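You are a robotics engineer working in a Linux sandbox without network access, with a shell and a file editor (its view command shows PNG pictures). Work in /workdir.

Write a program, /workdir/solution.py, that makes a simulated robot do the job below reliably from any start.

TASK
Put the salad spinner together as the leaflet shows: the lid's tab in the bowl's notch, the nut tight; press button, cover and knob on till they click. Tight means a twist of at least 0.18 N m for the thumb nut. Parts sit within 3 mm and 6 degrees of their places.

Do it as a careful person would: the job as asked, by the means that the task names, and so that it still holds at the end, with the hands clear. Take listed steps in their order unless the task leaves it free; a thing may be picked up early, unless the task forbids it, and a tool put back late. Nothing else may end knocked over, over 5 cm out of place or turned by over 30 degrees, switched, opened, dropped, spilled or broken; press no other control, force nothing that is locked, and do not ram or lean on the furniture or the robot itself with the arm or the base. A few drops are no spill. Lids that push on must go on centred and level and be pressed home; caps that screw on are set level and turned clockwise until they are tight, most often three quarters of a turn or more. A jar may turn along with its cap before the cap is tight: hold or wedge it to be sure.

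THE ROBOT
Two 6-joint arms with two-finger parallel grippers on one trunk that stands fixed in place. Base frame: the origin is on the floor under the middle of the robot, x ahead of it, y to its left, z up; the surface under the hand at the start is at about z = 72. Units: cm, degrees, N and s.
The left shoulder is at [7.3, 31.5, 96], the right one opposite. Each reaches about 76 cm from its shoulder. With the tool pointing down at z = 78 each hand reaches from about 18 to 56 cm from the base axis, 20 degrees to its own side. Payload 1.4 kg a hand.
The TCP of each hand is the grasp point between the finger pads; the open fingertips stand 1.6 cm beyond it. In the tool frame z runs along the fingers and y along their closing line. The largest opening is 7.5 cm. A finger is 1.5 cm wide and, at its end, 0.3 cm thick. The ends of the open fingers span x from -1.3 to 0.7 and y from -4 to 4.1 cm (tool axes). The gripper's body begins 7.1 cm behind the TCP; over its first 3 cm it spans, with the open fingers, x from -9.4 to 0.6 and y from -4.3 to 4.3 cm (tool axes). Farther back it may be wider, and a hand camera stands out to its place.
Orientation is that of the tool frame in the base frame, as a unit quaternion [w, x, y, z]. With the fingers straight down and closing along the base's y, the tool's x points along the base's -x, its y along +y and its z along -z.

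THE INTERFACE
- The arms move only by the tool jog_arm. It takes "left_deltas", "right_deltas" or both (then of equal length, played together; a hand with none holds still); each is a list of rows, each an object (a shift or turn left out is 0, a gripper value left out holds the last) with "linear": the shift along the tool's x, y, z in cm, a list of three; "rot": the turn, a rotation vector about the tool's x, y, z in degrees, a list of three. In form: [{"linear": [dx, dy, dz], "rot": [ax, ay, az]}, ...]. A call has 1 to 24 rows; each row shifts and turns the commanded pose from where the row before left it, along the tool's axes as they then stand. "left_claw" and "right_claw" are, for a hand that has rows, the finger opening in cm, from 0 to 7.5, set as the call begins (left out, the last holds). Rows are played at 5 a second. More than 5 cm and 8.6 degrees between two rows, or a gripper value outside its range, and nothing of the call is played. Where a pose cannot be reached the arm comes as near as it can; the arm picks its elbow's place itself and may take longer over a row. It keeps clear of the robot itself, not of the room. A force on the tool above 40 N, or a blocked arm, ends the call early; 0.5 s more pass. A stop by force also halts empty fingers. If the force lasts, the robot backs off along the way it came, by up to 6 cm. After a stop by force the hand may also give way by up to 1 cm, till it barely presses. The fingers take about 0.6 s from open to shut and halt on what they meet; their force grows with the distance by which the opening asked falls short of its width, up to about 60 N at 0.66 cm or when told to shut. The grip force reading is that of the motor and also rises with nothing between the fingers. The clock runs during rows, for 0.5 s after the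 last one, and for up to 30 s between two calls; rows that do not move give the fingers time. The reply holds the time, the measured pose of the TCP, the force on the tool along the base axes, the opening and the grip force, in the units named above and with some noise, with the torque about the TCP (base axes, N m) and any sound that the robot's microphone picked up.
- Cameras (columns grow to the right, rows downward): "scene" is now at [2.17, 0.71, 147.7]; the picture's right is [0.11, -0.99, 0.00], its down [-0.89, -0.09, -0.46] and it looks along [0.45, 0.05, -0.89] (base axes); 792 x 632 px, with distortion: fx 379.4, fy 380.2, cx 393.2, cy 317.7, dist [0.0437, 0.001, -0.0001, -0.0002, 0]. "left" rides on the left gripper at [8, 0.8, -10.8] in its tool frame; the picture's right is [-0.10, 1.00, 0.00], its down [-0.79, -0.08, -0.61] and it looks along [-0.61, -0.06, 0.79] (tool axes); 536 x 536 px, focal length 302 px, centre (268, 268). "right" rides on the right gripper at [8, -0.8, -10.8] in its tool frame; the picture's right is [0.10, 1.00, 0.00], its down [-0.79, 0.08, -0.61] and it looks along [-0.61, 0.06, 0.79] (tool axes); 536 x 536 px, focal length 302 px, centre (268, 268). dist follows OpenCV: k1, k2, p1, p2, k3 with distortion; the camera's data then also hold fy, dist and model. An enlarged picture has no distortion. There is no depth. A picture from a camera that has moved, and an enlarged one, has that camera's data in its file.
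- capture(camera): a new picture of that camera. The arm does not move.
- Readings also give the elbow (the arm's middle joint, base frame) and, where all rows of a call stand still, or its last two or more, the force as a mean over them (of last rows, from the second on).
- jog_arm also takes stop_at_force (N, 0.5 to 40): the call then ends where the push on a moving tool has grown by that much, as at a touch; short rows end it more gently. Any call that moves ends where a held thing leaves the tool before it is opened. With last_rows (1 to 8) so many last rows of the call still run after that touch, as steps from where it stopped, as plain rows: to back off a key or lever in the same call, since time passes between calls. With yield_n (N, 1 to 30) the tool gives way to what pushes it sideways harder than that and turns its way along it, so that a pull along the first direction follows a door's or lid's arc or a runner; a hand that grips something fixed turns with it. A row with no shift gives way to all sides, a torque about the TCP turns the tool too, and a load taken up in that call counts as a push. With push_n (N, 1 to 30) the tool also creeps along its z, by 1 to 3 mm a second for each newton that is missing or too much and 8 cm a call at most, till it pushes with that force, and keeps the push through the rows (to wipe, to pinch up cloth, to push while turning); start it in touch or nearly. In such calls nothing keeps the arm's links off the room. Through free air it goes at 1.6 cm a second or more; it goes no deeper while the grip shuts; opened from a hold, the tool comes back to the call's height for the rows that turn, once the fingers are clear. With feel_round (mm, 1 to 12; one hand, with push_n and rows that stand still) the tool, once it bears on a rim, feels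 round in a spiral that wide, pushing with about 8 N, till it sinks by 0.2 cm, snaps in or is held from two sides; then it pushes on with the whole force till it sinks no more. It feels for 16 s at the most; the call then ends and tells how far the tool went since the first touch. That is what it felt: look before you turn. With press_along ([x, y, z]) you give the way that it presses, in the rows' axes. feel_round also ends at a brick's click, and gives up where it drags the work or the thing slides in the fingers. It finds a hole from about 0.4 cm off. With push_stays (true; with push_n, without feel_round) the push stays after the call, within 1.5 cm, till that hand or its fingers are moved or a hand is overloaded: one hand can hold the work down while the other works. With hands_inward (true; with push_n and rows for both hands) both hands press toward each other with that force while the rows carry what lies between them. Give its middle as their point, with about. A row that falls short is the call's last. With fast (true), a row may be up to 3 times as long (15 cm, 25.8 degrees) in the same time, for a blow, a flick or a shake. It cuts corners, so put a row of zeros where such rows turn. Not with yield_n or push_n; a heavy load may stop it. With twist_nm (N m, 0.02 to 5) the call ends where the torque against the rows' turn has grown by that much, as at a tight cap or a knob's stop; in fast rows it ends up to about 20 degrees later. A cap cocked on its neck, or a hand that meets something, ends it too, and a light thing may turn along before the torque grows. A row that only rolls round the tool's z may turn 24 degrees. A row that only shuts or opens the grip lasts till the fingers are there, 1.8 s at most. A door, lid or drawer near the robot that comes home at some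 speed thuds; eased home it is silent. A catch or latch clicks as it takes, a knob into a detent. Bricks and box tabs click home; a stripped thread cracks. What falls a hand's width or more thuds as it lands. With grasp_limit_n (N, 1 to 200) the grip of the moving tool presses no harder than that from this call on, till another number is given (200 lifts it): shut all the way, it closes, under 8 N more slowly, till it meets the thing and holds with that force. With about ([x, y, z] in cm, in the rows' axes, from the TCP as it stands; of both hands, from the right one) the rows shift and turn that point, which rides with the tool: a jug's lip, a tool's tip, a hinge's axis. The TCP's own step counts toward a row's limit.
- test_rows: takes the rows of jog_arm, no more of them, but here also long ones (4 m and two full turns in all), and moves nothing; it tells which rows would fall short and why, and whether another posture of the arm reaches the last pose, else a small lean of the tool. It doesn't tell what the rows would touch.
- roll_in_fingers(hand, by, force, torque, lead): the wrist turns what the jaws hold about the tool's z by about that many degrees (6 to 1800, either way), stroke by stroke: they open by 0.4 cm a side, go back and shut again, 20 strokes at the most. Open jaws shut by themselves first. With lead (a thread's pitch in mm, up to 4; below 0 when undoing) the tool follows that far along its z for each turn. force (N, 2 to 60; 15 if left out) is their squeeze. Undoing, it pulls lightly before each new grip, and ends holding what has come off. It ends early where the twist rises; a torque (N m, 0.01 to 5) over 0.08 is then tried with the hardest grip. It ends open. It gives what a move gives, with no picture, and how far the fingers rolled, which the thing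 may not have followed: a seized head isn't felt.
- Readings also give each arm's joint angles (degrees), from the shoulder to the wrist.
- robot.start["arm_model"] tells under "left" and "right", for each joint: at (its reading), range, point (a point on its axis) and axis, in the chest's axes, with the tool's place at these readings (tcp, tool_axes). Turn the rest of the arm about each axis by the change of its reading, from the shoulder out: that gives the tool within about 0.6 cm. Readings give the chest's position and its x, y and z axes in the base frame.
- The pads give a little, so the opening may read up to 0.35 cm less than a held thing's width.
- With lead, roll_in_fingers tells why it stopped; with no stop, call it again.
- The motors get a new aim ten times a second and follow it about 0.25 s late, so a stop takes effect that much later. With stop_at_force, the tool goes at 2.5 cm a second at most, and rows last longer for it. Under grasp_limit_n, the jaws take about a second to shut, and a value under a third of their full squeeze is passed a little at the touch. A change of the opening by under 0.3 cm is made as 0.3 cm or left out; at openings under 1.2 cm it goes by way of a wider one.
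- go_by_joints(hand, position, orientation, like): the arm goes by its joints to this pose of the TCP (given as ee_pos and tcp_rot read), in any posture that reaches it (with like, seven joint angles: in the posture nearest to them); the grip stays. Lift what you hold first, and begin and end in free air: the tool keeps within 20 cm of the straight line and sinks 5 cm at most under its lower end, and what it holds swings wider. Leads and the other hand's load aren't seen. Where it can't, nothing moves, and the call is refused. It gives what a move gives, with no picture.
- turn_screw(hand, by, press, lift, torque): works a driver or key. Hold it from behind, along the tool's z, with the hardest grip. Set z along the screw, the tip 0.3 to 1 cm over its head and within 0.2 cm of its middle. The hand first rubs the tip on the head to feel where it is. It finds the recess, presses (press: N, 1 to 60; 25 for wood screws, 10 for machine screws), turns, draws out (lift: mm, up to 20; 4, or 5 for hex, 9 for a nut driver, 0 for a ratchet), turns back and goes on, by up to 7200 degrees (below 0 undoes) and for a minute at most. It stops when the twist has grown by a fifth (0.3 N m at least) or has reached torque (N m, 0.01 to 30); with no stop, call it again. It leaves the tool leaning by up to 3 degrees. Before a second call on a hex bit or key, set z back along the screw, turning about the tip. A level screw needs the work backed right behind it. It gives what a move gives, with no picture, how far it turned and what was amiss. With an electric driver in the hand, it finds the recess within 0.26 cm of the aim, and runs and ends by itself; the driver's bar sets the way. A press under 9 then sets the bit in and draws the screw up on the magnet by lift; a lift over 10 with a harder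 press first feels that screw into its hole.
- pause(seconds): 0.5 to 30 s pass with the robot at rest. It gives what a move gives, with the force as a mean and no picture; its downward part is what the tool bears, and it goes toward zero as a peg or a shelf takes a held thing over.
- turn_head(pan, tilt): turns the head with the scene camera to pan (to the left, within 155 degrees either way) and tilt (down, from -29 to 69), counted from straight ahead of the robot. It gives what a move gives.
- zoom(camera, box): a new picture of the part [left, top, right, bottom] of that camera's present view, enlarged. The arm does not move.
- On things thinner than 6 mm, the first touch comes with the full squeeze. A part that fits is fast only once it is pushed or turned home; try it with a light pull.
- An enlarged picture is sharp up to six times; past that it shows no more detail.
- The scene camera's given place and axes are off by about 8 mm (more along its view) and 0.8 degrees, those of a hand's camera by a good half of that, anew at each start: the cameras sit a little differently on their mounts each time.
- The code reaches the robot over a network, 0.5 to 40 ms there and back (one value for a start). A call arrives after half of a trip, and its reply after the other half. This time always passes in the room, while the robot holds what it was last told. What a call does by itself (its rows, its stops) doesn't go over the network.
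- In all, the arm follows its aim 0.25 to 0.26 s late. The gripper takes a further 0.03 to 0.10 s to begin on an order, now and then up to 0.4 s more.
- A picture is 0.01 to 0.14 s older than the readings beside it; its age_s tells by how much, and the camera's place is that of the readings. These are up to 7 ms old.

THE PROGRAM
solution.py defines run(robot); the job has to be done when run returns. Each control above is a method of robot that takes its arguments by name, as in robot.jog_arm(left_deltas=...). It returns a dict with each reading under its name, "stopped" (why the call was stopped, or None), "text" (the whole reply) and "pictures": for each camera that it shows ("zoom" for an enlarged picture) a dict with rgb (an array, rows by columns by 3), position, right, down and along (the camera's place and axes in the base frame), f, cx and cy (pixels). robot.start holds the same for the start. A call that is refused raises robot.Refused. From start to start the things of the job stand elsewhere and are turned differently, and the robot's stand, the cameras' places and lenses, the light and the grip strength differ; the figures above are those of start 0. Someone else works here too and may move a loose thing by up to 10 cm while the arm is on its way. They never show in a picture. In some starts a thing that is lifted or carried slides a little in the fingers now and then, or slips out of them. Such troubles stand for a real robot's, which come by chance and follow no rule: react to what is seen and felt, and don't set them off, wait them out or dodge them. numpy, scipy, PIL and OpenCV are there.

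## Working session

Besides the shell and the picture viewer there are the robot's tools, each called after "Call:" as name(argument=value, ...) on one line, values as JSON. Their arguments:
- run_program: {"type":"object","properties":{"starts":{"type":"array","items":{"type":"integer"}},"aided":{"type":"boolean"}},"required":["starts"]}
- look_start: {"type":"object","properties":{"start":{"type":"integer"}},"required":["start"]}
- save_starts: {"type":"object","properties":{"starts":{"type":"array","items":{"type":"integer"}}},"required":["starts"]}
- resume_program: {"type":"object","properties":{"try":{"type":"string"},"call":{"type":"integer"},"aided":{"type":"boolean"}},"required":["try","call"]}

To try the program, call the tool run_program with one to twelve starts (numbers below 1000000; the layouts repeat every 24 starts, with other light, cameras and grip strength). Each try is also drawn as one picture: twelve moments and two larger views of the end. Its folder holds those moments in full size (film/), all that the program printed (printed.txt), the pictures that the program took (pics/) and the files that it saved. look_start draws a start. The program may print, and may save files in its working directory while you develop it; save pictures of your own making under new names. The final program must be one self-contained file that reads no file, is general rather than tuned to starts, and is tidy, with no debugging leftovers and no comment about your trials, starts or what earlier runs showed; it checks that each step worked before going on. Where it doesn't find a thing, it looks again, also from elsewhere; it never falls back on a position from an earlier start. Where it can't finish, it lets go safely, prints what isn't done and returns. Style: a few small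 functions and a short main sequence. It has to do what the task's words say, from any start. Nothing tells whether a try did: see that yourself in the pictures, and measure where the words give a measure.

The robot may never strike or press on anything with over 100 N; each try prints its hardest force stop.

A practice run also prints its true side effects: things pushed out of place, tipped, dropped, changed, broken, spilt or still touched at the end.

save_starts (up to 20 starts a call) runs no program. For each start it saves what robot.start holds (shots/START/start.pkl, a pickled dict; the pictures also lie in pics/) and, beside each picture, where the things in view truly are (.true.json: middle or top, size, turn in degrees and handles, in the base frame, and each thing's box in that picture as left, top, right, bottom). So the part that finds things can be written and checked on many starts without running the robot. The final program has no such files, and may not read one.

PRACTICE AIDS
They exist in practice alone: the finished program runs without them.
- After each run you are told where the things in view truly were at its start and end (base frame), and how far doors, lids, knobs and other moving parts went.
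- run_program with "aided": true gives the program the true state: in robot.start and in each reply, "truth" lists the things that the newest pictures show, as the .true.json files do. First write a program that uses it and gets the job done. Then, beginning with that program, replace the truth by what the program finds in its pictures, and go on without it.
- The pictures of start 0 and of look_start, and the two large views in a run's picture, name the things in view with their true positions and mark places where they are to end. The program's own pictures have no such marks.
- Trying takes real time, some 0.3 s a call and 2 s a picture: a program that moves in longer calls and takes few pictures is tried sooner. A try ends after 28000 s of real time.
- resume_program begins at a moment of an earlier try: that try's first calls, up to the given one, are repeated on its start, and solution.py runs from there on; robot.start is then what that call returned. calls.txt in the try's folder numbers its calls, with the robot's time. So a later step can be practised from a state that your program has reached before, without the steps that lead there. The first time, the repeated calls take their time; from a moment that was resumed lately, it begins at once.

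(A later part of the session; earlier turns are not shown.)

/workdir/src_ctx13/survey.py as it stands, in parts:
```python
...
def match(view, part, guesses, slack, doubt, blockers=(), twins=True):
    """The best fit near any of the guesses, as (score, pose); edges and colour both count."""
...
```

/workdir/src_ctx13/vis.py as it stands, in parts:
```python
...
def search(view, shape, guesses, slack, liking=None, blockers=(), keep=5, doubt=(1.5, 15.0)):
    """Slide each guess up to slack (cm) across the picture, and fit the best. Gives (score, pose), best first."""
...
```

View /workdir/v/a.png

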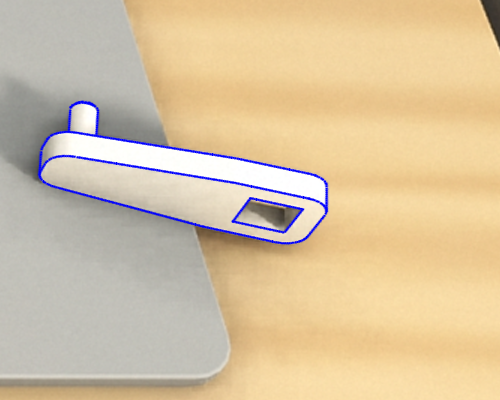

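```bash
cd /workdir && cat > an68.py <<'E'
import glob,re,collections,numpy as np
np.set_printoptions(precision=2,suppress=True,linewidth=200)
S=collections.defaultdict(list); R=collections.defaultdict(list); odd=[]
for f in sorted(glob.glob('runs/05[48]_start*/log.txt')+glob.glob('runs/06*_start*/log.txt')):
    k=0; seq=[]
    for l in open(f):
        if '063_start156' in f and int(l.split()[0])>640: break
        m=re.match(r'\s*(\d+)\s+\d+\s+refind (.*?) (\d\.\d\d) ',l)
        if m: R[m[2]].append(float(m[3])); k=0
        m=re.match(r'\s*(\d+)\s+\d+\s+sight (.*?) (\d\.\d\d) \(.*\) \[(.*)\]',l)
        if m:
            v=np.array(m[4].split(),float); S[m[2],k].append((float(m[3]),np.linalg.norm(v[:3]),np.linalg.norm(v[3:])))
            if float(m[3])<0.64 or k and np.linalg.norm(v[3:])>5: odd.append('%s %s %s k%d %s %s'%(f[5:17],m[1],m[2],k,m[3],v))
            k+=1
for n,v in R.items():
    v=np.array(v); print('refind',n,len(v),'n<.6:',(v<.6).sum(),'.6-.68:',((v>=.6)&(v<.68)).sum(),np.percentile(v,[5,25,50]))
for (n,k),v in sorted(S.items()):
    v=np.array(v); print(n,k,len(v),'score',np.percentile(v[:,0],[0,5,50]),'shift',np.percentile(v[:,1],[95,100]),'turn',np.percentile(v[:,2],[95,100]))
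print('\n'.join(odd))
E
python an68.py
```

```text
refind basket 64 n<.6: 3 .6-.68: 0 [0.87 0.89 0.9 ]
refind drive plate 62 n<.6: 1 .6-.68: 0 [0.76 0.79 0.8 ]
refind lid 61 n<.6: 1 .6-.68: 0 [0.8  0.84 0.86]
refind bush 97 n<.6: 3 .6-.68: 0 [0.79 0.89 0.92]
refind small gear 75 n<.6: 5 .6-.68: 2 [0.29 0.76 0.78]
refind large gear 63 n<.6: 0 .6-.68: 0 [0.77 0.79 0.8 ]
refind button 66 n<.6: 4 .6-.68: 1 [0.58 0.91 0.95]
refind cover 88 n<.6: 0 .6-.68: 0 [0.84 0.91 0.94]
refind crank 95 n<.6: 3 .6-.68: 0 [0.8  0.85 0.88]
refind nut 74 n<.6: 2 .6-.68: 0 [0.79 0.89 0.91]
refind knob 124 n<.6: 4 .6-.68: 0 [0.81 0.87 0.9 ]
basket 0 64 score [0.57 0.81 0.88] shift [0.68 0.76] turn [1.05 2.19]
basket 1 64 score [0.19 0.51 0.82] shift [0.51 1.51] turn [0.55 2.51]
basket 2 60 score [0.68 0.69 0.77] shift [0.25 0.31] turn [0.33 0.38]
bush 0 88 score [0.16 0.65 0.83] shift [0.99 2.39] turn [2.66 7.16]
bush 1 87 score [0.14 0.63 0.76] shift [0.28 0.87] turn [0.52 1.84]
bush 2 86 score [0.48 0.64 0.74] shift [0.25 0.33] turn [0.38 1.83]
button 0 66 score [0.06 0.74 0.93] shift [1.49 3.99] turn [1.82 2.79]
button 1 65 score [0.7  0.76 0.86] shift [0.26 0.48] turn [0.3  0.47]
button 2 65 score [0.73 0.75 0.82] shift [0.25 0.31] turn [0.47 0.79]
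cover 0 87 score [0.75 0.83 0.89] shift [0.9  1.11] turn [  1.86 178.33]
cover 1 86 score [0.74 0.81 0.88] shift [0.32 0.37] turn [0.39 0.49]
cover 2 86 score [0.64 0.81 0.87] shift [0.28 0.44] turn [  0.4  179.91]
crank 0 95 score [0.14 0.8  0.89] shift [1.17 4.35] turn [2.74 5.05]
crank 1 94 score [0.09 0.81 0.88] shift [0.28 1.01] turn [0.51 6.78]
crank 2 93 score [0.72 0.79 0.86] shift [0.24 0.3 ] turn [0.48 1.13]
drive plate 0 62 score [0.19 0.69 0.77] shift [1.1  2.86] turn [ 2.89 43.94]
drive plate 1 60 score [0.61 0.72 0.78] shift [0.33 0.39] turn [0.44 1.07]
drive plate 2 60 score [0.68 0.74 0.79] shift [0.28 0.36] turn [ 0.44 44.95]
knob 0 121 score [0.64 0.81 0.88] shift [1.14 6.14] turn [ 2.53 20.79]
knob 1 121 score [0.28 0.82 0.88] shift [0.39 1.42] turn [0.98 2.74]
knob 2 120 score [0.69 0.73 0.88] shift [0.29 0.7 ] turn [0.81 1.36]
large gear 0 63 score [0.69 0.74 0.8 ] shift [1.23 1.47] turn [ 2.21 14.75]
large gear 1 63 score [0.7  0.75 0.81] shift [0.34 0.39] turn [0.33 0.46]
large gear 2 63 score [0.72 0.74 0.8 ] shift [0.23 0.27] turn [0.42 0.76]
lid 0 61 score [0.72 0.74 0.8 ] shift [0.77 3.22] turn [1.65 2.43]
lid 1 61 score [0.72 0.77 0.82] shift [0.27 0.38] turn [0.37 1.27]
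lid 2 61 score [0.69 0.75 0.81] shift [0.27 0.33] turn [0.41 0.52]
nut 0 74 score [0.69 0.74 0.81] shift [1.26 1.46] turn [1.99 2.52]
nut 1 74 score [0.03 0.67 0.78] shift [0.32 0.36] turn [0.78 4.38]
nut 2 73 score [0.52 0.59 0.77] shift [0.23 0.34] turn [0.5 0.6]
small gear 0 75 score [0.65 0.75 0.81] shift [1.11 1.38] turn [2.37 3.02]
small gear 1 75 score [0.06 0.77 0.84] shift [0.32 2.12] turn [0.38 4.09]
small gear 2 74 score [0.71 0.78 0.83] shift [0.34 0.47] turn [0.48 0.72]
054_start43/ 372 bush k1 0.62 [-0.06  0.18 -0.07  0.16  1.51  0.05]
054_start43/ 375 bush k2 0.63 [ 0.19 -0.18  0.   -0.1  -0.11  0.01]
054_start43/ 578 bush k1 0.60 [-0.11 -0.24  0.08 -0.08 -0.12  0.  ]
054_start47/ 690 nut k2 0.62 [ 0.12  0.06  0.04  0.2  -0.27  0.  ]
054_start58/ 421 button k0 0.06 [-0.62 -3.88 -0.68  1.25  0.06 -0.  ]
054_start58/ 832 nut k2 0.62 [ 0.05  0.    0.03  0.23  0.02 -0.01]
054_start62/ 75 basket k1 0.25 [-0.54  1.04 -0.96  1.89  1.65 -0.04]
054_start62/ 254 bush k2 0.48 [-0.02 -0.01  0.04 -0.22  0.02  0.  ]
054_start79/ 296 bush k0 0.61 [ 0.16  0.15  0.07 -0.28  0.55  0.07]
058_start105 239 bush k1 0.14 [ 0.16  0.56  0.65  0.37 -1.8  -0.02]
058_start107 134 drive plate k2 0.76 [ -0.07  -0.11   0.02  -0.21  -0.74 -44.94]
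058_start108 127 drive plate k1 0.61 [-0.1  -0.14  0.02 -0.17 -0.01 -0.2 ]
058_start115 649 crank k1 0.09 [ 0.62  0.26  0.76 -2.45 -4.75 -4.17]
058_start115 719 nut k2 0.58 [ 0.04  0.02  0.07 -0.32 -0.   -0.17]
058_start116 364 bush k0 0.63 [-0.06 -0.02 -0.17  0.05 -0.07 -0.01]
058_start116 368 bush k1 0.60 [-0.05  0.23  0.11  0.34 -0.03  0.01]
058_start116 371 bush k2 0.62 [-0.01 -0.08 -0.22  0.1   0.27  0.06]
058_start116 844 cover k2 0.64 [  0.26  -0.     0.05   2.38  -0.3  179.89]
058_start43/ 713 nut k2 0.59 [ 0.06  0.02  0.   -0.3   0.29 -0.17]
058_start43/ 740 nut k1 0.62 [ 0.05  0.05  0.09  0.03 -0.13  0.14]
060_start134 261 bush k2 0.61 [-0.1   0.02  0.   -0.18  0.13  0.  ]
060_start138 270 bush k0 0.16 [ 1.34  0.32  1.95  3.14 -3.51  0.04]
060_start139 615 crank k0 0.14 [ 3.41 -2.7   0.15 -1.73 -0.33 -1.44]
060_start140 332 bush k0 0.57 [ 0.29 -0.24  0.37  1.08 -0.61  0.2 ]
060_start140 336 bush k1 0.51 [ 0.01 -0.19 -0.26 -0.13  0.04 -0.02]
060_start140 339 bush k2 0.55 [-0.1   0.05 -0.06 -0.1  -0.06 -0.01]
060_start140 748 nut k2 0.58 [ 0.05  0.09  0.04 -0.16  0.06 -0.09]
060_start141 73 basket k1 0.22 [-0.48  0.55 -1.05  0.85  0.91  0.  ]
061_start142 622 nut k2 0.52 [-0.01  0.08  0.01  0.02  0.08  0.01]
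061_start143 1156 knob k1 0.28 [ 0.05  0.05  0.12  0.21 -0.1   2.73]
061_start149 127 drive plate k0 0.61 [ 0.57  0.36  0.1  -1.87  1.4   3.32]
061_start149 678 nut k1 0.03 [ 0.06  0.03  0.33 -0.85  4.29 -0.13]
061_start150 278 small gear k1 0.06 [ 0.74  0.6  -1.89  2.14  0.6  -3.43]
061_start151 637 nut k2 0.63 [ 0.03 -0.01 -0.03 -0.02 -0.06 -0.01]
063_start160 76 basket k1 0.19 [-0.24  0.07 -1.04 -0.62  0.15 -0.  ]
063_start162 127 drive plate k0 0.19 [ 1.95  2.07  0.3   1.08 -2.91 -3.07]
063_start164 72 basket k0 0.57 [ 0.04  0.15 -0.61 -0.91  1.96 -0.  ]
063_start164 76 basket k1 0.48 [-0.16 -0.14  0.21 -0.41  0.38  0.01]
063_start164 705 nut k2 0.57 [ 0.09  0.    0.08 -0.44 -0.05 -0.22]
```

```bash
cd /workdir && grep -h -E "INSPECT (knob|bush|cover|nut|button)" runs/06[013]_start*/log.txt | awk '{print $4,$5,$(NF-4),$(NF-3),$(NF-2)}' | tr -d '[]' | python -c "
import sys,collections,numpy as np
np.set_printoptions(precision=2,suppress=True)
D=collections.defaultdict(list)
for l in sys.stdin:
    p=l.split()
    try: D[p[0]].append([float(x) for x in p[1:5]])
    except: pass
for k,v in D.items():
    v=np.array([x for x in v if len(x)==4]); print(k,len(v),np.percentile(v,[0,10,50,90,100],axis=0).T.tolist().__repr__()[:0],np.percentile(v,[0,10,50,90,100],axis=0).T.round(2).tolist())
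"; for s in 164 170; do n=$(grep -n "checkpoint down knob" runs/063_start$s/log.txt | head -1| cut -d: -f1); tail -n +$((n-6)) runs/063_start$s/log.txt | grep -v -E " step | peck " | cut -c1-190; done; n=$(grep -n "checkpoint held bush" runs/063_start166/log.txt | head -1| cut -d: -f1); tail -n +$n runs/063_start166/log.txt | grep -E "PECK|down|INSPECT|MISHAP|find|plan|checkpoint" | head -24 | cut -c1-190
```

```text
bush 34  [[0.72, 0.78, 0.84, 0.89, 0.92], [0.02, 0.02, 0.05, 0.1, 0.16], [0.0, 0.0, 0.01, 0.21, 0.47], [0.02, 0.06, 0.16, 6.41, 9.29]]
button 32  [[0.6, 0.67, 0.86, 0.92, 0.94], [0.02, 0.03, 0.06, 0.11, 0.28], [0.0, 0.02, 0.06, 0.1, 0.11], [0.03, 0.06, 0.27, 1.53, 2.18]]
cover 30  [[0.7, 0.79, 0.82, 0.92, 0.94], [0.0, 0.0, 0.03, 0.07, 0.09], [0.0, 0.0, 0.01, 0.02, 0.03], [0.04, 0.06, 0.12, 0.23, 0.66]]
nut 27  [[0.83, 0.83, 0.86, 0.89, 0.9], [0.1, 0.13, 0.17, 0.21, 0.24], [0.0, 0.05, 0.08, 0.1, 0.13], [0.01, 0.08, 0.17, 0.33, 0.41]]
knob 28  [[0.87, 0.89, 0.91, 0.95, 0.96], [0.02, 0.03, 0.07, 0.19, 0.33], [0.0, 0.01, 0.03, 0.07, 0.13], [0.04, 0.09, 0.4, 0.62, 0.78]]
1177 1548   held 0.88 [ 0.01  0.01 -0.    0.08  0.1  -0.  ] opening 2.29
1177 1548   PECK knob 1.70 to [ 0.04  0.01  0.93 -0.09 -0.61  0.3 ]
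1179 1549   lid 0.69 [-0.05 -0.03  0.01  0.03 -0.03 -0.02]
1179 1549   held 0.91 [-0.    0.01 -0.   -0.05  0.03  0.  ] opening 2.29
1179 1549   down [ 0.16  0.04  0.24 -0.22 -0.18  0.31]
1179 1549 == checkpoint down knob real 1935 cpu 237
1180 1551   press 3 [0.8, 0.5, 4.8] [0.03, 0.03, 0.02] dq [-0.01  0.31  0.01  0.11  0.1   0.  ]
1181 1551   press 6 [0.6, 0.9, 9.4] [0.02, -0.02, 0.03] dq [0.03 0.38 0.12 0.02 0.08 0.01]
1182 1552   press 9 [0.1, -0.7, 11.4] [0.03, -0.07, -0.02] dq [0.03 0.45 0.2  0.12 0.18 0.01]
1183 1553   press 12 [0.7, -0.5, 12.7] [0.07, -0.12, 0.01] dq [0.04 0.59 0.18 0.39 0.18 0.01]
1184 1554    REPLY go_by_joints ['heard: snap']
1184 1554   press 15 [0.4, -0.2, 16.1] [0.14, -0.06, 0.0] dq [0.04 0.64 0.48 0.21 0.28 0.01]
1190 1558   lid 0.87 [ 0.16  0.02  0.5  -0.32 -0.52 -1.27]
1190 1558   INSPECT knob 0.90 (59.84 -14.87 86.60 t0.4 y54.0) [0.33 0.13 0.78] yaw -0.28
1190 1558   MISHAP knob it does not sit right
1193 1567   track lid 0.82 [-0.06 -0.03 -0.    0.24 -0.   -0.39]
1193 1567   crank 0.82 (59.91 -9.47 85.67 t2.0 y-95.3) [0.15 0.07 1.85]
1194 1567   refind knob 0.93 (59.67 -15.00 86.49 t0.3 y54.2)
1194 1567   swivel False 0 0 (60.59 -6.05 82.28 t0.0 y-90.0)
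1194 1567 == checkpoint knob real 1954 cpu 246
1115 1486   held 0.90 [ 0.13 -0.07  0.02 -1.84 -3.3   0.01] opening 2.30
1115 1486   PECK knob 1.70 to [ 0.01  0.02  0.91  0.6  -3.97 -1.25]
1117 1488   lid 0.87 [ 0.01 -0.04  0.02 -0.06 -0.01  0.05]
1117 1488   held 0.87 [ 0.01 -0.    0.   -0.15 -0.16 -0.  ] opening 2.30
1117 1488   down [ 0.09  0.01  0.15  0.61 -3.86 -1.33]
1117 1488 == checkpoint down knob real 1875 cpu 213
1118 1489   press 3 [0.9, -0.2, 4.9] [0.0, -0.05, 0.02] dq [-0.01  0.02  0.13  0.12  0.1  -0.2 ]
1119 1490   press 6 [0.0, -0.4, 8.3] [-0.05, -0.1, -0.01] dq [-0.02  0.12  0.14  0.33  0.1  -0.2 ]
1120 1491   press 9 [-0.9, 0.9, 10.8] [-0.08, -0.13, -0.01] dq [-0.06  0.19  0.19  0.59  0.11 -0.3 ]
1121 1491   press 12 [0.0, -0.2, 15.1] [-0.09, -0.18, 0.0] dq [-0.02  0.27  0.24  0.75  0.09 -0.4 ]
1122 1492    REPLY go_by_joints ['heard: snap']
1122 1492   press 15 [0.9, -0.2, 16.7] [-0.08, -0.22, -0.04] dq [-0.14  0.49  0.33  0.54  0.29 -0.5 ]
1128 1496   lid 0.93 [ 0.03  0.04  0.08 -0.07 -0.01  0.07]
1128 1496   INSPECT knob 0.91 (54.48 -7.50 86.66 t0.5 y-25.9) [0.31 0.08 0.59] yaw -0.02
1128 1496   MISHAP knob it does not sit right
1132 1507   track lid 0.81 [-0.03 -0.02  0.   -0.19 -0.09 -0.06]
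1132 1507   crank 0.82 (54.37 -1.82 85.82 t0.5 y-91.2) [0.03 0.05 0.46]
1133 1507   refind knob 0.90 (54.52 -7.36 86.49 t0.3 y-25.2)
1133 1507   swivel False 0 0 (54.54 1.66 82.33 t0.0 y-90.4)
1133 1507 == checkpoint knob real 1902 cpu 222
 247  277 == checkpoint held bush real 507 cpu 71
 261  294   PECK bush 3.05 to [-0.19  0.01  2.2   0.47  1.04  0.31]
 271  299   PECK bush 1.65 to [-0.37  0.02  0.6   0.49  2.56  0.35]
 276  302   down [-0.21  0.01  0.55  0.52  2.18  0.34]
 276  302 == checkpoint down bush real 536 cpu 74
 281  306   INSPECT bush 0.76 (54.39 3.56 82.03 t9.3 y-117.3) [0.08 0.32 9.27] yaw -0.19
 281  306   MISHAP bush it does not sit right
 286  316   refind bush 0.80 (54.44 3.57 81.92 t9.3 y-116.8)
 291  325   INSPECT bush 0.72 (54.40 3.51 82.00 t9.0 y-117.7) [0.05 0.28 9.02] yaw -0.40
 294  336   plan bush left home cost 1.42 q [-25.89  51.3  -25.25 -55.32 -11.91  -9.88] [-28.5   42.91  -5.24 -77.13  -0.37   4.03] grip [-0.2  -0.75  2.18]
 314  360 == checkpoint held bush real 593 cpu 85
 328  371   PECK bush 3.05 to [-0.06 -0.03  2.25 -0.38 -1.06  0.98]
 335  375   PECK bush 1.65 to [-0.19  0.02  1.01  0.01 -0.15  0.6 ]
 340  379   down [-0.02  0.03  0.29 -0.06 -0.3   0.59]
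 340  379 == checkpoint down bush real 619 cpu 89
 345  383   INSPECT bush 0.89 (54.42 3.50 81.70 t0.2 y-97.8) [0.03 0.02 0.17] yaw -0.50
 348  393 == checkpoint bush real 633 cpu 91
 350  393   refind small gear 0.79 (40.43 25.07 72.49 t0.1 y-8.3)
 350  393   plan small gear left home cost 0.25 q [ -10.42   28.42   45.76 -102.55    7.35   18.  ] [-26.99  51.42 -27.47 -52.61  -8.57  -9.88] grip [-0.53 -0.14  1.77]
 369  415 == checkpoint held small gear real 655 cpu 95
 381  431   PECK small gear 1.55 to [-0.15 -0.07  0.5  -1.01  0.3  -0.18]
 384  433   down [ 0.14 -0.07  0.03 -1.02 -0.09 -0.18]
 384  433 == checkpoint down small gear real 681 cpu 98
 389  437   INSPECT small gear 0.69 (54.49 3.49 83.19 t0.5 y-56.5) [0.05 0.   0.48] yaw 0.39
```

```bash
cd /workdir && grep -E "INSPECT" runs/05[48]_start*/log.txt runs/06[013]_start*/log.txt | python -c "
import sys,re
for l in sys.stdin:
    m=re.search(r'\[(.*?)\] yaw',l); v=[float(x) for x in m[1].split()]
    if v[2]>2.5 or v[1]>0.16: print(l[5:17],l.split('log.txt:')[1].strip()[:120])
"; for f in runs/06[013]_start*/log.txt; do echo ${f:5:12} $(grep -E "PECK bush 1.65|   down " $f | grep -A1 "PECK bush" | tail -2 | sed 's/.*\[/[/' | tr '\n' ' ') $(grep "plan bush.*home" $f | tail -1 | sed 's/.*bush \(.\).*\] \[/\1 [/'); done
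```

```text
054_start43/ 417  460   INSPECT bush 0.83 (55.02 -8.09 82.23 t2.8 y12.6) [0.08 0.52 2.85] yaw 0.40
054_start43/ 441  500   INSPECT bush 0.84 (55.07 -8.09 82.21 t2.8 y12.9) [0.13 0.5  2.85] yaw -0.29
054_start43/ 546  628   INSPECT bush 0.79 (55.35 -8.25 82.19 t4.7 y-61.7) [0.44 0.48 4.84] yaw 0.05
054_start43/ 567  663   INSPECT bush 0.83 (55.17 -8.23 82.25 t4.5 y-57.6) [0.27 0.54 4.55] yaw 0.17
054_start43/ 631  730   INSPECT bush 0.80 (55.40 -8.42 82.26 t11.7 y-62.1) [ 0.58  0.55 11.83] yaw -0.36
054_start43/ 642  752   INSPECT bush 0.79 (55.02 -7.93 82.27 t11.3 y-59.0) [ 0.5   0.56 11.42] yaw 0.39
054_start43/ 698  810   INSPECT bush 0.31 (54.97 -7.96 81.83 t3.0 y-58.9) [0.47 0.11 3.03] yaw -0.49
054_start48/ 583  602   INSPECT crank 0.84 (54.95 4.78 86.24 t13.6 y-86.1) [0.08 0.2  3.41] yaw 1.68
054_start79/ 280  280   INSPECT bush 0.79 (54.85 -11.92 82.12 t12.1 y-28.9) [ 0.22  0.41 12.2 ] yaw -0.23
054_start79/ 289  297   INSPECT bush 0.85 (54.81 -12.13 82.08 t12.5 y-28.3) [ 0.27  0.37 12.62] yaw 0.32
058_start116 346  370   INSPECT bush 0.81 (61.04 -5.68 82.07 t11.7 y-33.8) [ 0.26  0.39 11.65] yaw 0.40
058_start116 356  389   INSPECT bush 0.81 (61.02 -5.65 82.05 t11.7 y-45.6) [ 0.28  0.36 11.73] yaw 0.34
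058_start116 413  449   INSPECT bush 0.30 (60.81 -5.86 82.02 t1.3 y-101.0) [0.13 0.34 1.29] yaw -0.07
058_start116 423  468   INSPECT bush 0.81 (60.95 -5.62 82.05 t14.6 y-97.7) [ 0.33  0.36 14.62] yaw -0.21
060_start133 635  704   INSPECT crank 0.82 (54.07 -5.92 86.23 t13.0 y-91.9) [0.08 0.21 4.11] yaw 0.83
060_start137 617  670   INSPECT crank 0.79 (54.87 -5.71 86.25 t13.0 y-89.0) [0.09 0.19 3.98] yaw 0.47
060_start140 314  355   INSPECT bush 0.77 (59.70 -5.86 82.17 t9.2 y-40.9) [0.13 0.47 9.29] yaw 0.12
060_start140 324  373   INSPECT bush 0.84 (59.75 -5.87 82.16 t9.2 y-40.0) [0.16 0.46 9.28] yaw 0.11
063_start166 281  306   INSPECT bush 0.76 (54.39 3.56 82.03 t9.3 y-117.3) [0.08 0.32 9.27] yaw -0.19
063_start166 291  325   INSPECT bush 0.72 (54.40 3.51 82.00 t9.0 y-117.7) [0.05 0.28 9.02] yaw -0.40
060_start130 [-0.19 0. 0.78 -0.33 0.77 0.45] [-0.07 0. 0.42 -0.41 0.74 0.46] l [-31.35 53.94 -27.77 -60.6 -8.92 -10.51] grip [-0.64 -0.17 1.99]
060_start131 [-0.13 0.02 0.76 -0.37 0.21 -0.31] [ 0.01 0.05 0.61 -0.25 -0.04 -0.31] l [-32.88 51.73 -24.09 -64.9 -5.46 -9.11] grip [-0.57 0.33 1.99]
060_start132 [-0.25 -0.02 0.74 -0.44 -0.75 0.2 ] [-0.07 0.02 0.18 -0.42 -0.87 0.23] l [-22.39 43.62 -11.19 -63.96 -10.95 -17.5 ] grip [-0.55 0. 2.3 ]
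060_start133 [-0.22 0.01 0.7 -0.31 0.44 -0.42] [-0.15 0.01 0.34 -0.32 0.47 -0.42] l [-30.47 54.44 -28.26 -59.62 -9.41 -6.24] grip [-0.57 0.33 1.99]
060_start134 [ 0.13 0.03 0.65 0.07 -0.32 0.18] [ 0.48 0.03 0.59 0.1 -1.19 0.21] l [-39.85 59.22 -32.24 -73.87 -5.19 -5.33] grip [-0.88 0. 1.86]
060_start135 [-0.26 0.04 0.93 -0.3 0.57 -0.25] [ 0.01 0.05 0.56 -0.3 0.08 -0.31] r [ 23.29 37.05 4.85 -80.15 -12.92 -16.9 ] grip [-0.2 -0.75 1.93]
060_start136 [-0.17 -0. 0.5 -0.77 0.5 0.25] [-0.11 0.04 0.28 -0.78 0.4 0.27] l [-28.53 48.2 -19.68 -61.72 -7.34 -15.37] grip [-0.53 0.14 2.05]
060_start137 [-0.25 -0.02 0.75 -0.35 0.56 0.55] [-0.19 0.02 0.23 -0.32 0.73 0.6 ] l [-31.5 54.12 -28.04 -60.27 -7.7 -7.82] grip [-0.64 0.17 1.99]
060_start138 [-0.19 0.01 0.7 -0.63 0.53 -0.21] [-0.05 0.03 0.46 -0.6 0.32 -0.12] l [-32.12 55.02 -29.65 -59.39 -5.82 -9.28] grip [-0.47 0.47 1.99]
060_start139 [-0.1 0.02 0.95 -0.41 -0.32 -0.17] [-0.05 0.02 0.35 -0.41 -0.09 -0.16] r [ 29.19 44.53 -8.18 -69.43 -19.79 -25.53] grip [-0. -0.77 1.93]
060_start140 [-0.29 0.06 0.61 -0.09 1.41 -0.29] [-0.13 0.1 0.08 -0.21 1.35 -0.31] r [ 27.25 53.08 -27.18 -61.19 -13.67 -19.18] grip [ 0.17 -0.64 2.24]
060_start141 [-0.16 0.01 0.62 -0.18 0.43 0.02] [ 0.4 0.01 0.63 -0.21 -0.87 -0.02] l [-23.13 38.92 1.97 -81.07 -4.41 -5.44] grip [-0.75 -0.2 1.93]
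061_start142 [ 0.01 0.01 0.97 -0.42 -0.55 -0.99] [-0.03 0.05 0.31 -0.41 -0.37 -0.93] l [-26.85 51.49 -23.99 -56.24 -8.71 -10.19] grip [-0.14 -0.53 2.05]
061_start143 [-0.14 0.02 0.9 0.11 0.11 -3.16] [ 0.14 0. 0.64 0.14 -0.48 -3.2 ] l [-27.3 50.52 -23.93 -57.79 -10.24 -18.02] grip [-0.53 0.14 2.05]
061_start144 [-0.21 0.04 0.86 -0.59 0.07 -0.21] [ 0.28 0.04 0.68 -0.57 -1.03 -0.24] l [-22.43 41.29 -1.55 -76.59 -3.83 -4.57] grip [-0.75 0.2 1.93]
061_start145 [-0.18 -0.02 0.97 -0.31 0.12 -0.22] [-0.12 -0. 0.23 -0.28 0.33 -0.21] l [-27.72 53. -27.86 -53.86 -7.26 -15.67] grip [-0.53 0.14 2.05]
061_start146 [-0.26 -0. 1.03 0.6 -0.62 0.27] [-0.15 0. 0.49 0.67 -0.64 0.27] l [-26.11 54.15 -28.84 -51.83 -10.49 -16.03] grip [-0.53 0.14 2.05]
061_start147 [-0.15 0.02 1.04 0.3 0.69 0.12] [-0.12 0.02 0.31 0.34 0.93 0.14] l [-32.22 52.93 -25.89 -63.11 -6.58 -10.03] grip [-0.64 -0.17 1.99]
061_start148 [-0.15 -0. 0.62 -0.9 0.15 0.53] [-0.07 -0.02 0.22 -0.92 0.12 0.51] l [-37.18 56.17 -29.3 -66.58 2.6 7.48] grip [-0.67 0.39 1.93]
061_start149 [-0.22 -0. 0.99 0.1 -0.6 1.22] [-0.13 0.01 0.26 0.13 -0.42 1.23] l [-27.25 49.44 -21.29 -59.43 -9.07 -12.68] grip [-0.55 0. 2.05]
061_start150 [-0.07 -0.01 0.58 -0.23 0.38 -0.43] [-0. 0.01 0.59 -0.21 0.19 -0.49] l [-32.94 51.75 -20.65 -68.77 2.24 0.28] grip [-0.75 0.2 1.93]
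061_start151 [-0.07 0.01 0.82 0.78 -0.36 -0.35] [ 0.08 0.01 0.65 0.77 -0.81 -0.33] r [ 21.15 36.81 2.84 -76.95 -2.91 -4.62] grip [-0.47 -0.47 1.99]
061_start152 [-0.26 0.01 0.92 0.19 -0.4 -1.66] [-0.01 0.01 0.35 0.36 -0.15 -1.79] r [ 23.47 36.53 5.83 -80.76 -13.17 -17.8 ] grip [-0.39 -0.67 1.93]
061_start153 [-0.23 -0.01 0.7 -0.68 0.6 -0.9 ] [-0.09 0. 0.32 -0.68 0.49 -0.84] l [-22.94 38.07 3.46 -82.52 -4.62 -2.98] grip [-0.75 0.2 1.93]
063_start155 [-0.15 -0.01 0.51 -0.55 1.08 -0.44] [-0.01 0.02 0.54 -0.51 0.5 -0.5 ] l [-32.92 52.4 -24.43 -65.93 -6.04 -9.91] grip [-0.57 0.33 1.99]
063_start156 [-0.24 -0.01 0.67 -0.48 0.37 -0.38] [-0.06 0. 0.56 -0.56 -0.07 -0.36] l [-22.23 44.94 -14.38 -60.91 -11.2 -17.87] grip [-0.55 0. 2.3 ]
063_start160 [-0.13 -0.04 0.9 -0.41 -0.97 0.38] [ 0.18 -0.02 0.61 -0.36 -1.53 0.33] l [-28.64 47.42 -17.58 -63.98 -6.8 -14.37] grip [-0.53 0.14 2.05]
063_start161 [-0.18 0.01 0.96 -0.25 0.1 -0.27] [-0.07 0.01 0.31 -0.3 0.23 -0.27] l [-31.49 54.23 -28.24 -59.66 -7.17 -6.72] grip [-0.64 0.17 1.99]
063_start162 [-0.27 0.08 0.57 0.15 0.56 -0.26] [-0.14 0.06 0.25 0.11 0.42 -0.3 ] l [-31.88 54.13 -27.92 -60.69 -6.6 -10.1 ] grip [-0.64 0.17 1.99]
063_start164 [-0.07 0.09 0.59 -0.1 -0.29 -0.09] [ 0.03 0.03 0.48 -0.11 -0.84 -0.23] r [ 26.81 53.99 -28.53 -60.94 -13.91 -19.91] grip [-0.47 -0.47 1.99]
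063_start166 [-0.19 0.02 1.01 0.01 -0.15 0.6 ] [-0.02 0.03 0.29 -0.06 -0.3 0.59] l [-28.5 42.91 -5.24 -77.13 -0.37 4.03] grip [-0.2 -0.75 2.18]
063_start167 [-0.21 0.02 0.62 0.8 -0.52 0.42] [-0.06 0.05 0.42 0.74 -0.91 0.43] l [-27.92 48.22 -18.93 -61.96 -8.46 -15.23] grip [-0.53 0.14 2.05]
063_start168 [-0.09 0.02 0.73 0.26 -0.51 -0.9 ] [-0.01 0. 0.22 0.22 -0.77 -0.92] l [-22.46 40.28 1.04 -79.13 -4.44 -5.21] grip [-0.75 0.2 1.93]
063_start169 [-0.14 -0.03 0.58 0.08 0.34 -0.44] [-0.1 0.01 0.54 0.1 0.13 -0.46] l [-27.63 52.93 -27.78 -53.52 -8.35 -17.75] grip [-0.53 0.14 2.05]
063_start170 [-0.36 -0.02 1.01 0.73 0.16 0.32] [-0.07 0.02 0.31 0.85 0.29 0.37] l [-26.17 53.81 -28.12 -52.55 -10.62 -15.85] grip [-0.55 0. 2.05]
063_start180 [-0.36 -0.02 0.68 -0.38 -0.22 -0.3 ] [-0.09 -0. 0.01 0.13 0.36 -0.27] l [-22.34 43.96 -12.08 -62.74 -11.19 -17.95] grip [-0.55 0. 2.3 ]
```

```bash
cd /workdir && cat an63.py; grep -l "left the tool" runs/0[56]*_start*/printed.txt | wc -l; ls -d runs/05[248]_start* runs/06*_start* | wc -l; python an63.py 2>&1 | tail -40 | cut -c1-220
```

```text
from dev import *
import re
for f in sorted(glob.glob('runs/0[456]*_start*/log.txt')):
    L=open(f).read().split('\n')
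    for i,l in enumerate(L):
        if 'MISHAP' in l and ('held thing left' in l or 'slipped' in l) and 'clearing' not in l:
            call=int(l.split()[0]); name=l.split('MISHAP ')[1].split(' it ')[0].split(' the ')[0]
            m=[r for r in pickle.load(open(f.replace('log.txt','moves.pkl'),'rb')) if r['call']<=call][-1]
            T=forward(m['side'],m['q'])
            held=[x for x in L[:i] if 'checkpoint held' in x or 'gripped' in x][-1]
            found=[x for x in L[i:] if 'find '+name in x and re.search(r' 0\.[6-9]\d \(',x)][:1]
            print(f[5:17],name,'at',T[:3,3].round(0),'t since grip',int(l.split()[1])-int(held.split()[1]),'->',found and found[0].split(' (')[-1])
17
84
049_start10/ basket at [48.  4. 92.] t since grip 4 -> 55.76 -21.82 72.79 t0.0 y5.0)
051_start30/ cover at [ 38. -20.  94.] t since grip 4 -> 37.19 -5.06 72.10 t0.1 y36.3)
051_start32/ crank at [ 40. -44.  93.] t since grip 2 -> 32.64 -40.42 72.35 t0.5 y-95.0)
051_start38/ small gear at [39.  9. 79.] t since grip 2 -> 40.62 9.23 72.91 t0.1 y-12.9)
052_start26/ bush at [55.  3. 88.] t since grip 7 -> 57.28 0.16 82.08 t9.3 y2.3)
054_start43/ bush at [55. -7. 86.] t since grip 15 -> 52.81 -7.35 82.93 t9.7 y2.5)
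054_start63/ knob at [ 49. -22.  86.] t since grip 20 -> 54.09 -22.03 85.80 t1.4 y-5.2)
058_start100 lid at [54. -9. 89.] t since grip 5 -> 59.48 18.33 73.90 t0.0 y-98.1)
058_start101 crank at [29. -1. 82.] t since grip 10 -> 33.52 4.77 72.28 t0.6 y142.7)
058_start101 knob at [56. 43. 93.] t since grip 3 -> 62.12 45.77 74.29 t86.9 y-79.6)
058_start108 knob at [33. 26. 79.] t since grip 9 -> 39.95 19.94 73.39 t85.0 y100.6)
058_start43/ nut at [ 40. -36.  93.] t since grip 4 -> 59.30 -49.05 72.48 t85.4 y-177.3)
060_start133 knob at [33. 26. 81.] t since grip 7 -> []
060_start134 basket at [ 56. -37.  94.] t since grip 3 -> 57.72 -35.31 72.80 t0.0 y4.1)
060_start137 cover at [ 46. -26.  78.] t since grip 2 -> 48.95 -25.37 73.03 t0.1 y178.5)
060_start138 large gear at [41. 34. 78.] t since grip 1 -> 42.05 34.63 73.35 t0.2 y61.9)
061_start146 knob at [41. 23. 83.] t since grip 3 -> 38.11 25.78 75.71 t179.8 y136.7)
061_start152 lid at [54.  9. 79.] t since grip 2 -> 60.46 9.67 73.92 t0.0 y-2.9)
061_start152 crank at [ 40. -44.  79.] t since grip 2 -> 37.20 -39.49 73.19 t0.4 y-44.3)
063_start155 knob at [59. 21. 83.] t since grip 4 -> 60.08 22.24 73.78 t87.9 y-70.5)
063_start156 crank at [ 43. -39.  79.] t since grip 1 -> 31.58 -64.11 71.01 t89.9 y74.3)
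```

```bash
cd /workdir && ls && wc -l src/*.py && cat src/parts.py
```

```text
an1.py
an10.py
an2.py
an20.py
an21.py
an22.py
an23.py
an24.py
an25.py
an26.py
an27.py
an28.py
an3.py
an30.py
an31.py
an32.py
an33.py
an34.py
an35.py
an36.py
an37.py
an38.py
an39.py
an4.py
an40.py
an41.py
an42.py
an43.sh
an44.py
an45.py
an46.py
an47.py
an48.py
an49.py
an5.py
an50.py
an51.py
an52.py
an53.py
an54.py
an6.py
an60.py
an61.py
an62.py
an63.py
an64.py
an65.py
an66.py
an67.py
an68.py
an7.py
an8.py
an9.py
build.py
calib.py
calib2.py
calib3.py
calib_f.py
dev.py
e50.py
e51.py
e52.py
e53.py
ed.py
final_062.py
lg.sh
lint.py
log.txt
mont.py
mv.py
pics
plot.py
runs
sheet.py
shots
show.py
sm.sh
solution.py
src
src_ctx10
src_ctx11
src_ctx12
src_ctx13
src_ctx3
src_ctx6
src_ctx7
src_ctx8
src_ctx9
start0
v
   326 src/arm.py
   124 src/debug.py
    13 src/exp1.py
    32 src/exp2.py
    12 src/exp3.py
    25 src/exp4.py
    16 src/exp5.py
    11 src/exp_a.py
    22 src/exp_base.py
    30 src/exp_ins.py
    11 src/exp_put.py
    12 src/exp_t.py
   465 src/job.py
   113 src/kin.py
    81 src/models.py
    26 src/params.py
   132 src/parts.py
   194 src/plan.py
   280 src/scene.py
   131 src/survey.py
   227 src/vis.py
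  2283 total


TABLE, BOARD, THREAD = 72.0, 72.8, 0.75
# Windows of hue, saturation and brightness (as a multiple of the picture's median).
COLOURS = {'white': ((-99, 199), (-1, 55), (1.12, 9)), 'black': ((-99, 199), (-1, 100), (0, 0.58)),
           'green': ((35, 68), (100, 999), (0.3, 9)), 'yellow': ((17.5, 30), (165, 999), (0.4, 9)),
           'orange': ((7, 16.5), (172, 999), (0.5, 9)), 'red': ((-8, 6), (140, 999), (0.4, 9))}
SPOKES = {'drive plate': 8, 'small gear': 12, 'large gear': 24}
# Turns after which a part looks nearly, but not quite, the same.
TWINS = {'drive plate': (0, 45), 'lid': (0, -8, 8), 'small gear': (0, 30, 60), 'large gear': range(0, 90, 15),
         'cover': (0, 180)}
# Tilts from which the squat parts right themselves when let go.
SWAY = {'bush': 36, 'small gear': 38, 'large gear': 42, 'crank': 70, 'nut': 36}
# The thickness of the hollow parts.
WALLS = {'bowl': 0.5, 'basket': 0.5}
ROUND = range(0, 360, 15)


def grips_of(name, holds):
    """The tool poses, in a part's frame, in which it can be held; their widths; and what each costs."""
    grips = []
    for rank, (points, headings, width) in enumerate(holds):
        # Fingers that lean far would catch the small gear's teeth before its short hub.
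        leans = range(-30, 31, 5) if name == 'small gear' and width < 2 else range(-180, 180, 5)
        for point, heading in zip(np.broadcast_to(points, (len(headings), 3)), headings):
            for lean in leans:
                depth = np.interp(abs(lean), (45, 65, 115, 135), (0, 0.55, 0.55, 0.1))
                grips.append((hand_pose(point, heading, lean) @ pose(depth * UP - TIP), width, 0.6 * rank))
    if name == 'knob':
        grips += [(pose(SHAPES[name].middle) @ turn(z=spin) @ turn(x=side) @ hand_pose(UP, 0, 0), 3.3, 0.6)
                  for spin in range(0, 360, 10) for side in (90, -90)]
    return [np.array(column) for column in zip(*grips)]


class Part:
    """What is known of a part.

    blob: core radius, outer radius and height of its patch of colour;
    period: the turn that leaves it unchanged (0 if it is round);
    leaning, lying: the tilts at which it may be found on an edge or on its side;
    holds: (point where the fingertips may cross it, headings of the hand, width), best first;
    mate, seat: the part that carries it, and its origin in that part's frame;
    gates: heights over the seat where it must be centred, and how well;
    drop: how far over the seat it may be let go; play: how far it may be turned and still go on."""

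    def __init__(self, name, colour=None, blob=None, period=0, leaning=(), lying=(), holds=(), mate=None, seat=None,
                 gates=(), drop=0.1, play=0):
        self.name, self.shape, self.colour, self.blob = name, SHAPES[name], colour, blob
        self.period, self.leaning, self.lying, self.grips = period, leaning, lying, grips_of(name, holds)
        self.mate, self.seat, self.gates, self.drop, self.play = mate, seat, gates, drop, play
        self.big = self.shape.radius > 6
        self.pose, self.placed, self.fast, self.tight = None, False, False, False

    def points(self):
        return apply(self.pose, self.shape.points)

    def middle(self):
        return apply(self.pose, self.shape.middle)

    def attitudes(self):
        """The ways it may be turned as it lies about."""
        spins = np.arange(3) * 120 / SPOKES[self.name] if self.name in SPOKES else np.arange(0, self.period or 1, 15)
        flat = [turn(y=angle) @ turn(z=spin) for angle in ([0] if self.big else [0, 180]) for spin in spins]
        leaning = [turn(z=a) @ turn(y=angle) @ turn(z=spin - a) for angle in self.leaning
                   for a in range(0, 360, 60 if angle < 25 else 30) for spin in spins]
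        lying = [turn(z=a) @ turn(y=angle) @ turn(z=spin) for angle in self.lying
                 for a in range(0, 360, 30) for spin in (spins if self.period < 360 else (0, 90, 180, 270))]
        return flat + leaning + lying

    def odds(self, T):
        """Parts mostly stand upright."""
        if tilt(T) < 4 or self.name == 'knob':
            return 1.0
        return 0.85 if self.name == 'crank' and tilt(T) > 40 else 0.96

    def twin(self, T, like):
        """Of the poses that look the same as T, the one nearest to another."""
        spin = -yaw_of(inv(like) @ T)
        return T @ turn(z=self.period * round(spin / self.period) if self.period else spin)

    def shun(self, grip):
        """Make grips turned like this one, which went wrong, a worse choice."""
        grips, _, ranks = self.grips
        ranks += 0.7 * ((grips[:, :3, :3] * grip[:3, :3]).sum((1, 2)) > 2.85)

    def shun_width(self, width):
        """Make the hold of this width a worse choice: a board's edge, say, may keep the fingers from it."""
        _, widths, ranks = self.grips
        ranks += 0.8 * (widths == width)
        ranks -= ranks.min()


def make_parts():
    """The parts in the leaflet's order."""
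    rim = [[apply(turn(z=a), (0, y, z)) for a in ROUND for y in (8.22, -8.22)] for z in (6.45, 6.7)]
    parts = [
        Part('bowl'),
        Part('basket', 'green', (7.0, 15.0, 4.0),
             holds=[(points, np.repeat(ROUND, 2), 0.46) for points in rim],
             mate='bowl', seat=(0, 0, 0.9), gates=[(9.0, 0.5), (1.9, 0.15)], drop=1.3),
        Part('drive plate', 'white', (7.0, 13.0, 1.7), period=90,
             holds=[((0, 0, 1.0), ROUND, 1.54), ((0, 0, 1.7), ROUND, 1.54), ((0, 0, 2.9), ROUND, 0.8)],
             mate='bowl', seat=(0, 0, 8.72), gates=[(2.3, 0.25), (0.8, 0.12)], drop=0.2, play=1),
        Part('lid', 'white', (8.0, 14.0, 1.8), period=360,
             holds=[((*AXLE, 2.0), ROUND, 0.76), ((*AXLE, 3.2), ROUND, 0.76), ((*BOSS, 0.5), ROUND, 3.0)],
             mate='bowl', seat=(0, 0, 10.29), gates=[(3.0, 0.25), (0.7, 0.1)], drop=0.03, play=1),
        Part('bush', 'black', (1.7, 3.5, 1.2), leaning=(20, 40), lying=(90,),
             holds=[((0, 0, 0.7), ROUND, 3.2), ((0, 0, 0.95), ROUND, 3.2)],
             mate='lid', seat=(0, 0, -0.6), gates=[(3.05, 0.12), (1.65, 0.1)], drop=0.3),
        Part('small gear', 'yellow', (1.3, 3.0, 1.2), period=90, leaning=(20, 38), lying=(113, 90, 70),
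             holds=[((0, 0, 0.42), ROUND, 2.6), ((0, 0, 0.6), ROUND, 2.6), ((0, 0, 1.15), ROUND, 1.76)],
             mate='drive plate', seat=(0, 0, 2.45), gates=[(1.55, 0.04)], drop=0.3, play=10),
        Part('large gear', 'orange', (2.5, 5.0, 1.5), period=90, leaning=(17,), lying=(120,),
             holds=[((0, 0, 1.4), ROUND, 2.04), ((0, 0, 1.9), ROUND, 2.04), ((0, 0, 0.45), ROUND, 4.85)],
             mate='lid', seat=(*AXLE, 0.85), gates=[(4.63, 0.06), (1.1, 0.1)], drop=0.2, play=3),
        Part('button', 'red', (1.6, 3.5, 1.6), leaning=(30, 100), lying=(73,),
             holds=[((0, 0, 1.85), ROUND, 2.8)],
             mate='lid', seat=(*BOSS, 0.02), gates=[(1.38, 0.1)], drop=0.3),
        Part('cover', 'green', (4.0, 8.0, 2.5), period=360, leaning=(9,), lying=(90,),
             holds=[((0, 0, 1.5), (0, 180), 5.8), ((0, 0, 2.1), (0, 180), 5.8)],
             mate='lid', seat=(AXLE[0] - 1.41, 0, 0), gates=[(5.5, 0.4), (2.6, 0.2), (1.75, 0.1), (0.6, 0.06)],
             drop=0.05, play=0.3),
        Part('crank', 'white', (2.2, 6.0, 1.2), period=360, leaning=(18,), lying=(90, 163),
             holds=[((*PIN, 1.2), ROUND, 0.8), ((*PIN, 1.5), ROUND, 0.8), ((0.6, 0, 0.45), (0, 180), 2.8)],
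             mate='large gear', seat=(0, 0, 2.6), gates=[(2.05, 0.15), (0.9, 0.04)], drop=0.05, play=6),
        Part('nut', 'black', (1.5, 3.5, 1.2), leaning=(18, 35), lying=(90,),
             holds=[((0, 0, 0.45), ROUND, 2.6), ((0, 0, 0.7), ROUND, 2.6)],
             mate='lid', seat=(*AXLE, 4.37 + THREAD), gates=[(0.4, 0.06)], drop=0.05),
        Part('knob', 'green', (1.6, 3.8, 1.7), leaning=(60, 110), lying=(86,),
             holds=[((0, 0, 1.2), ROUND, 2.4), ((0, 0, 1.8), ROUND, 2.4)],
             mate='crank', seat=(*PIN, 0.9), gates=[(1.7, 0.08)], drop=0.6)]
    return {part.name: part for part in parts}
```

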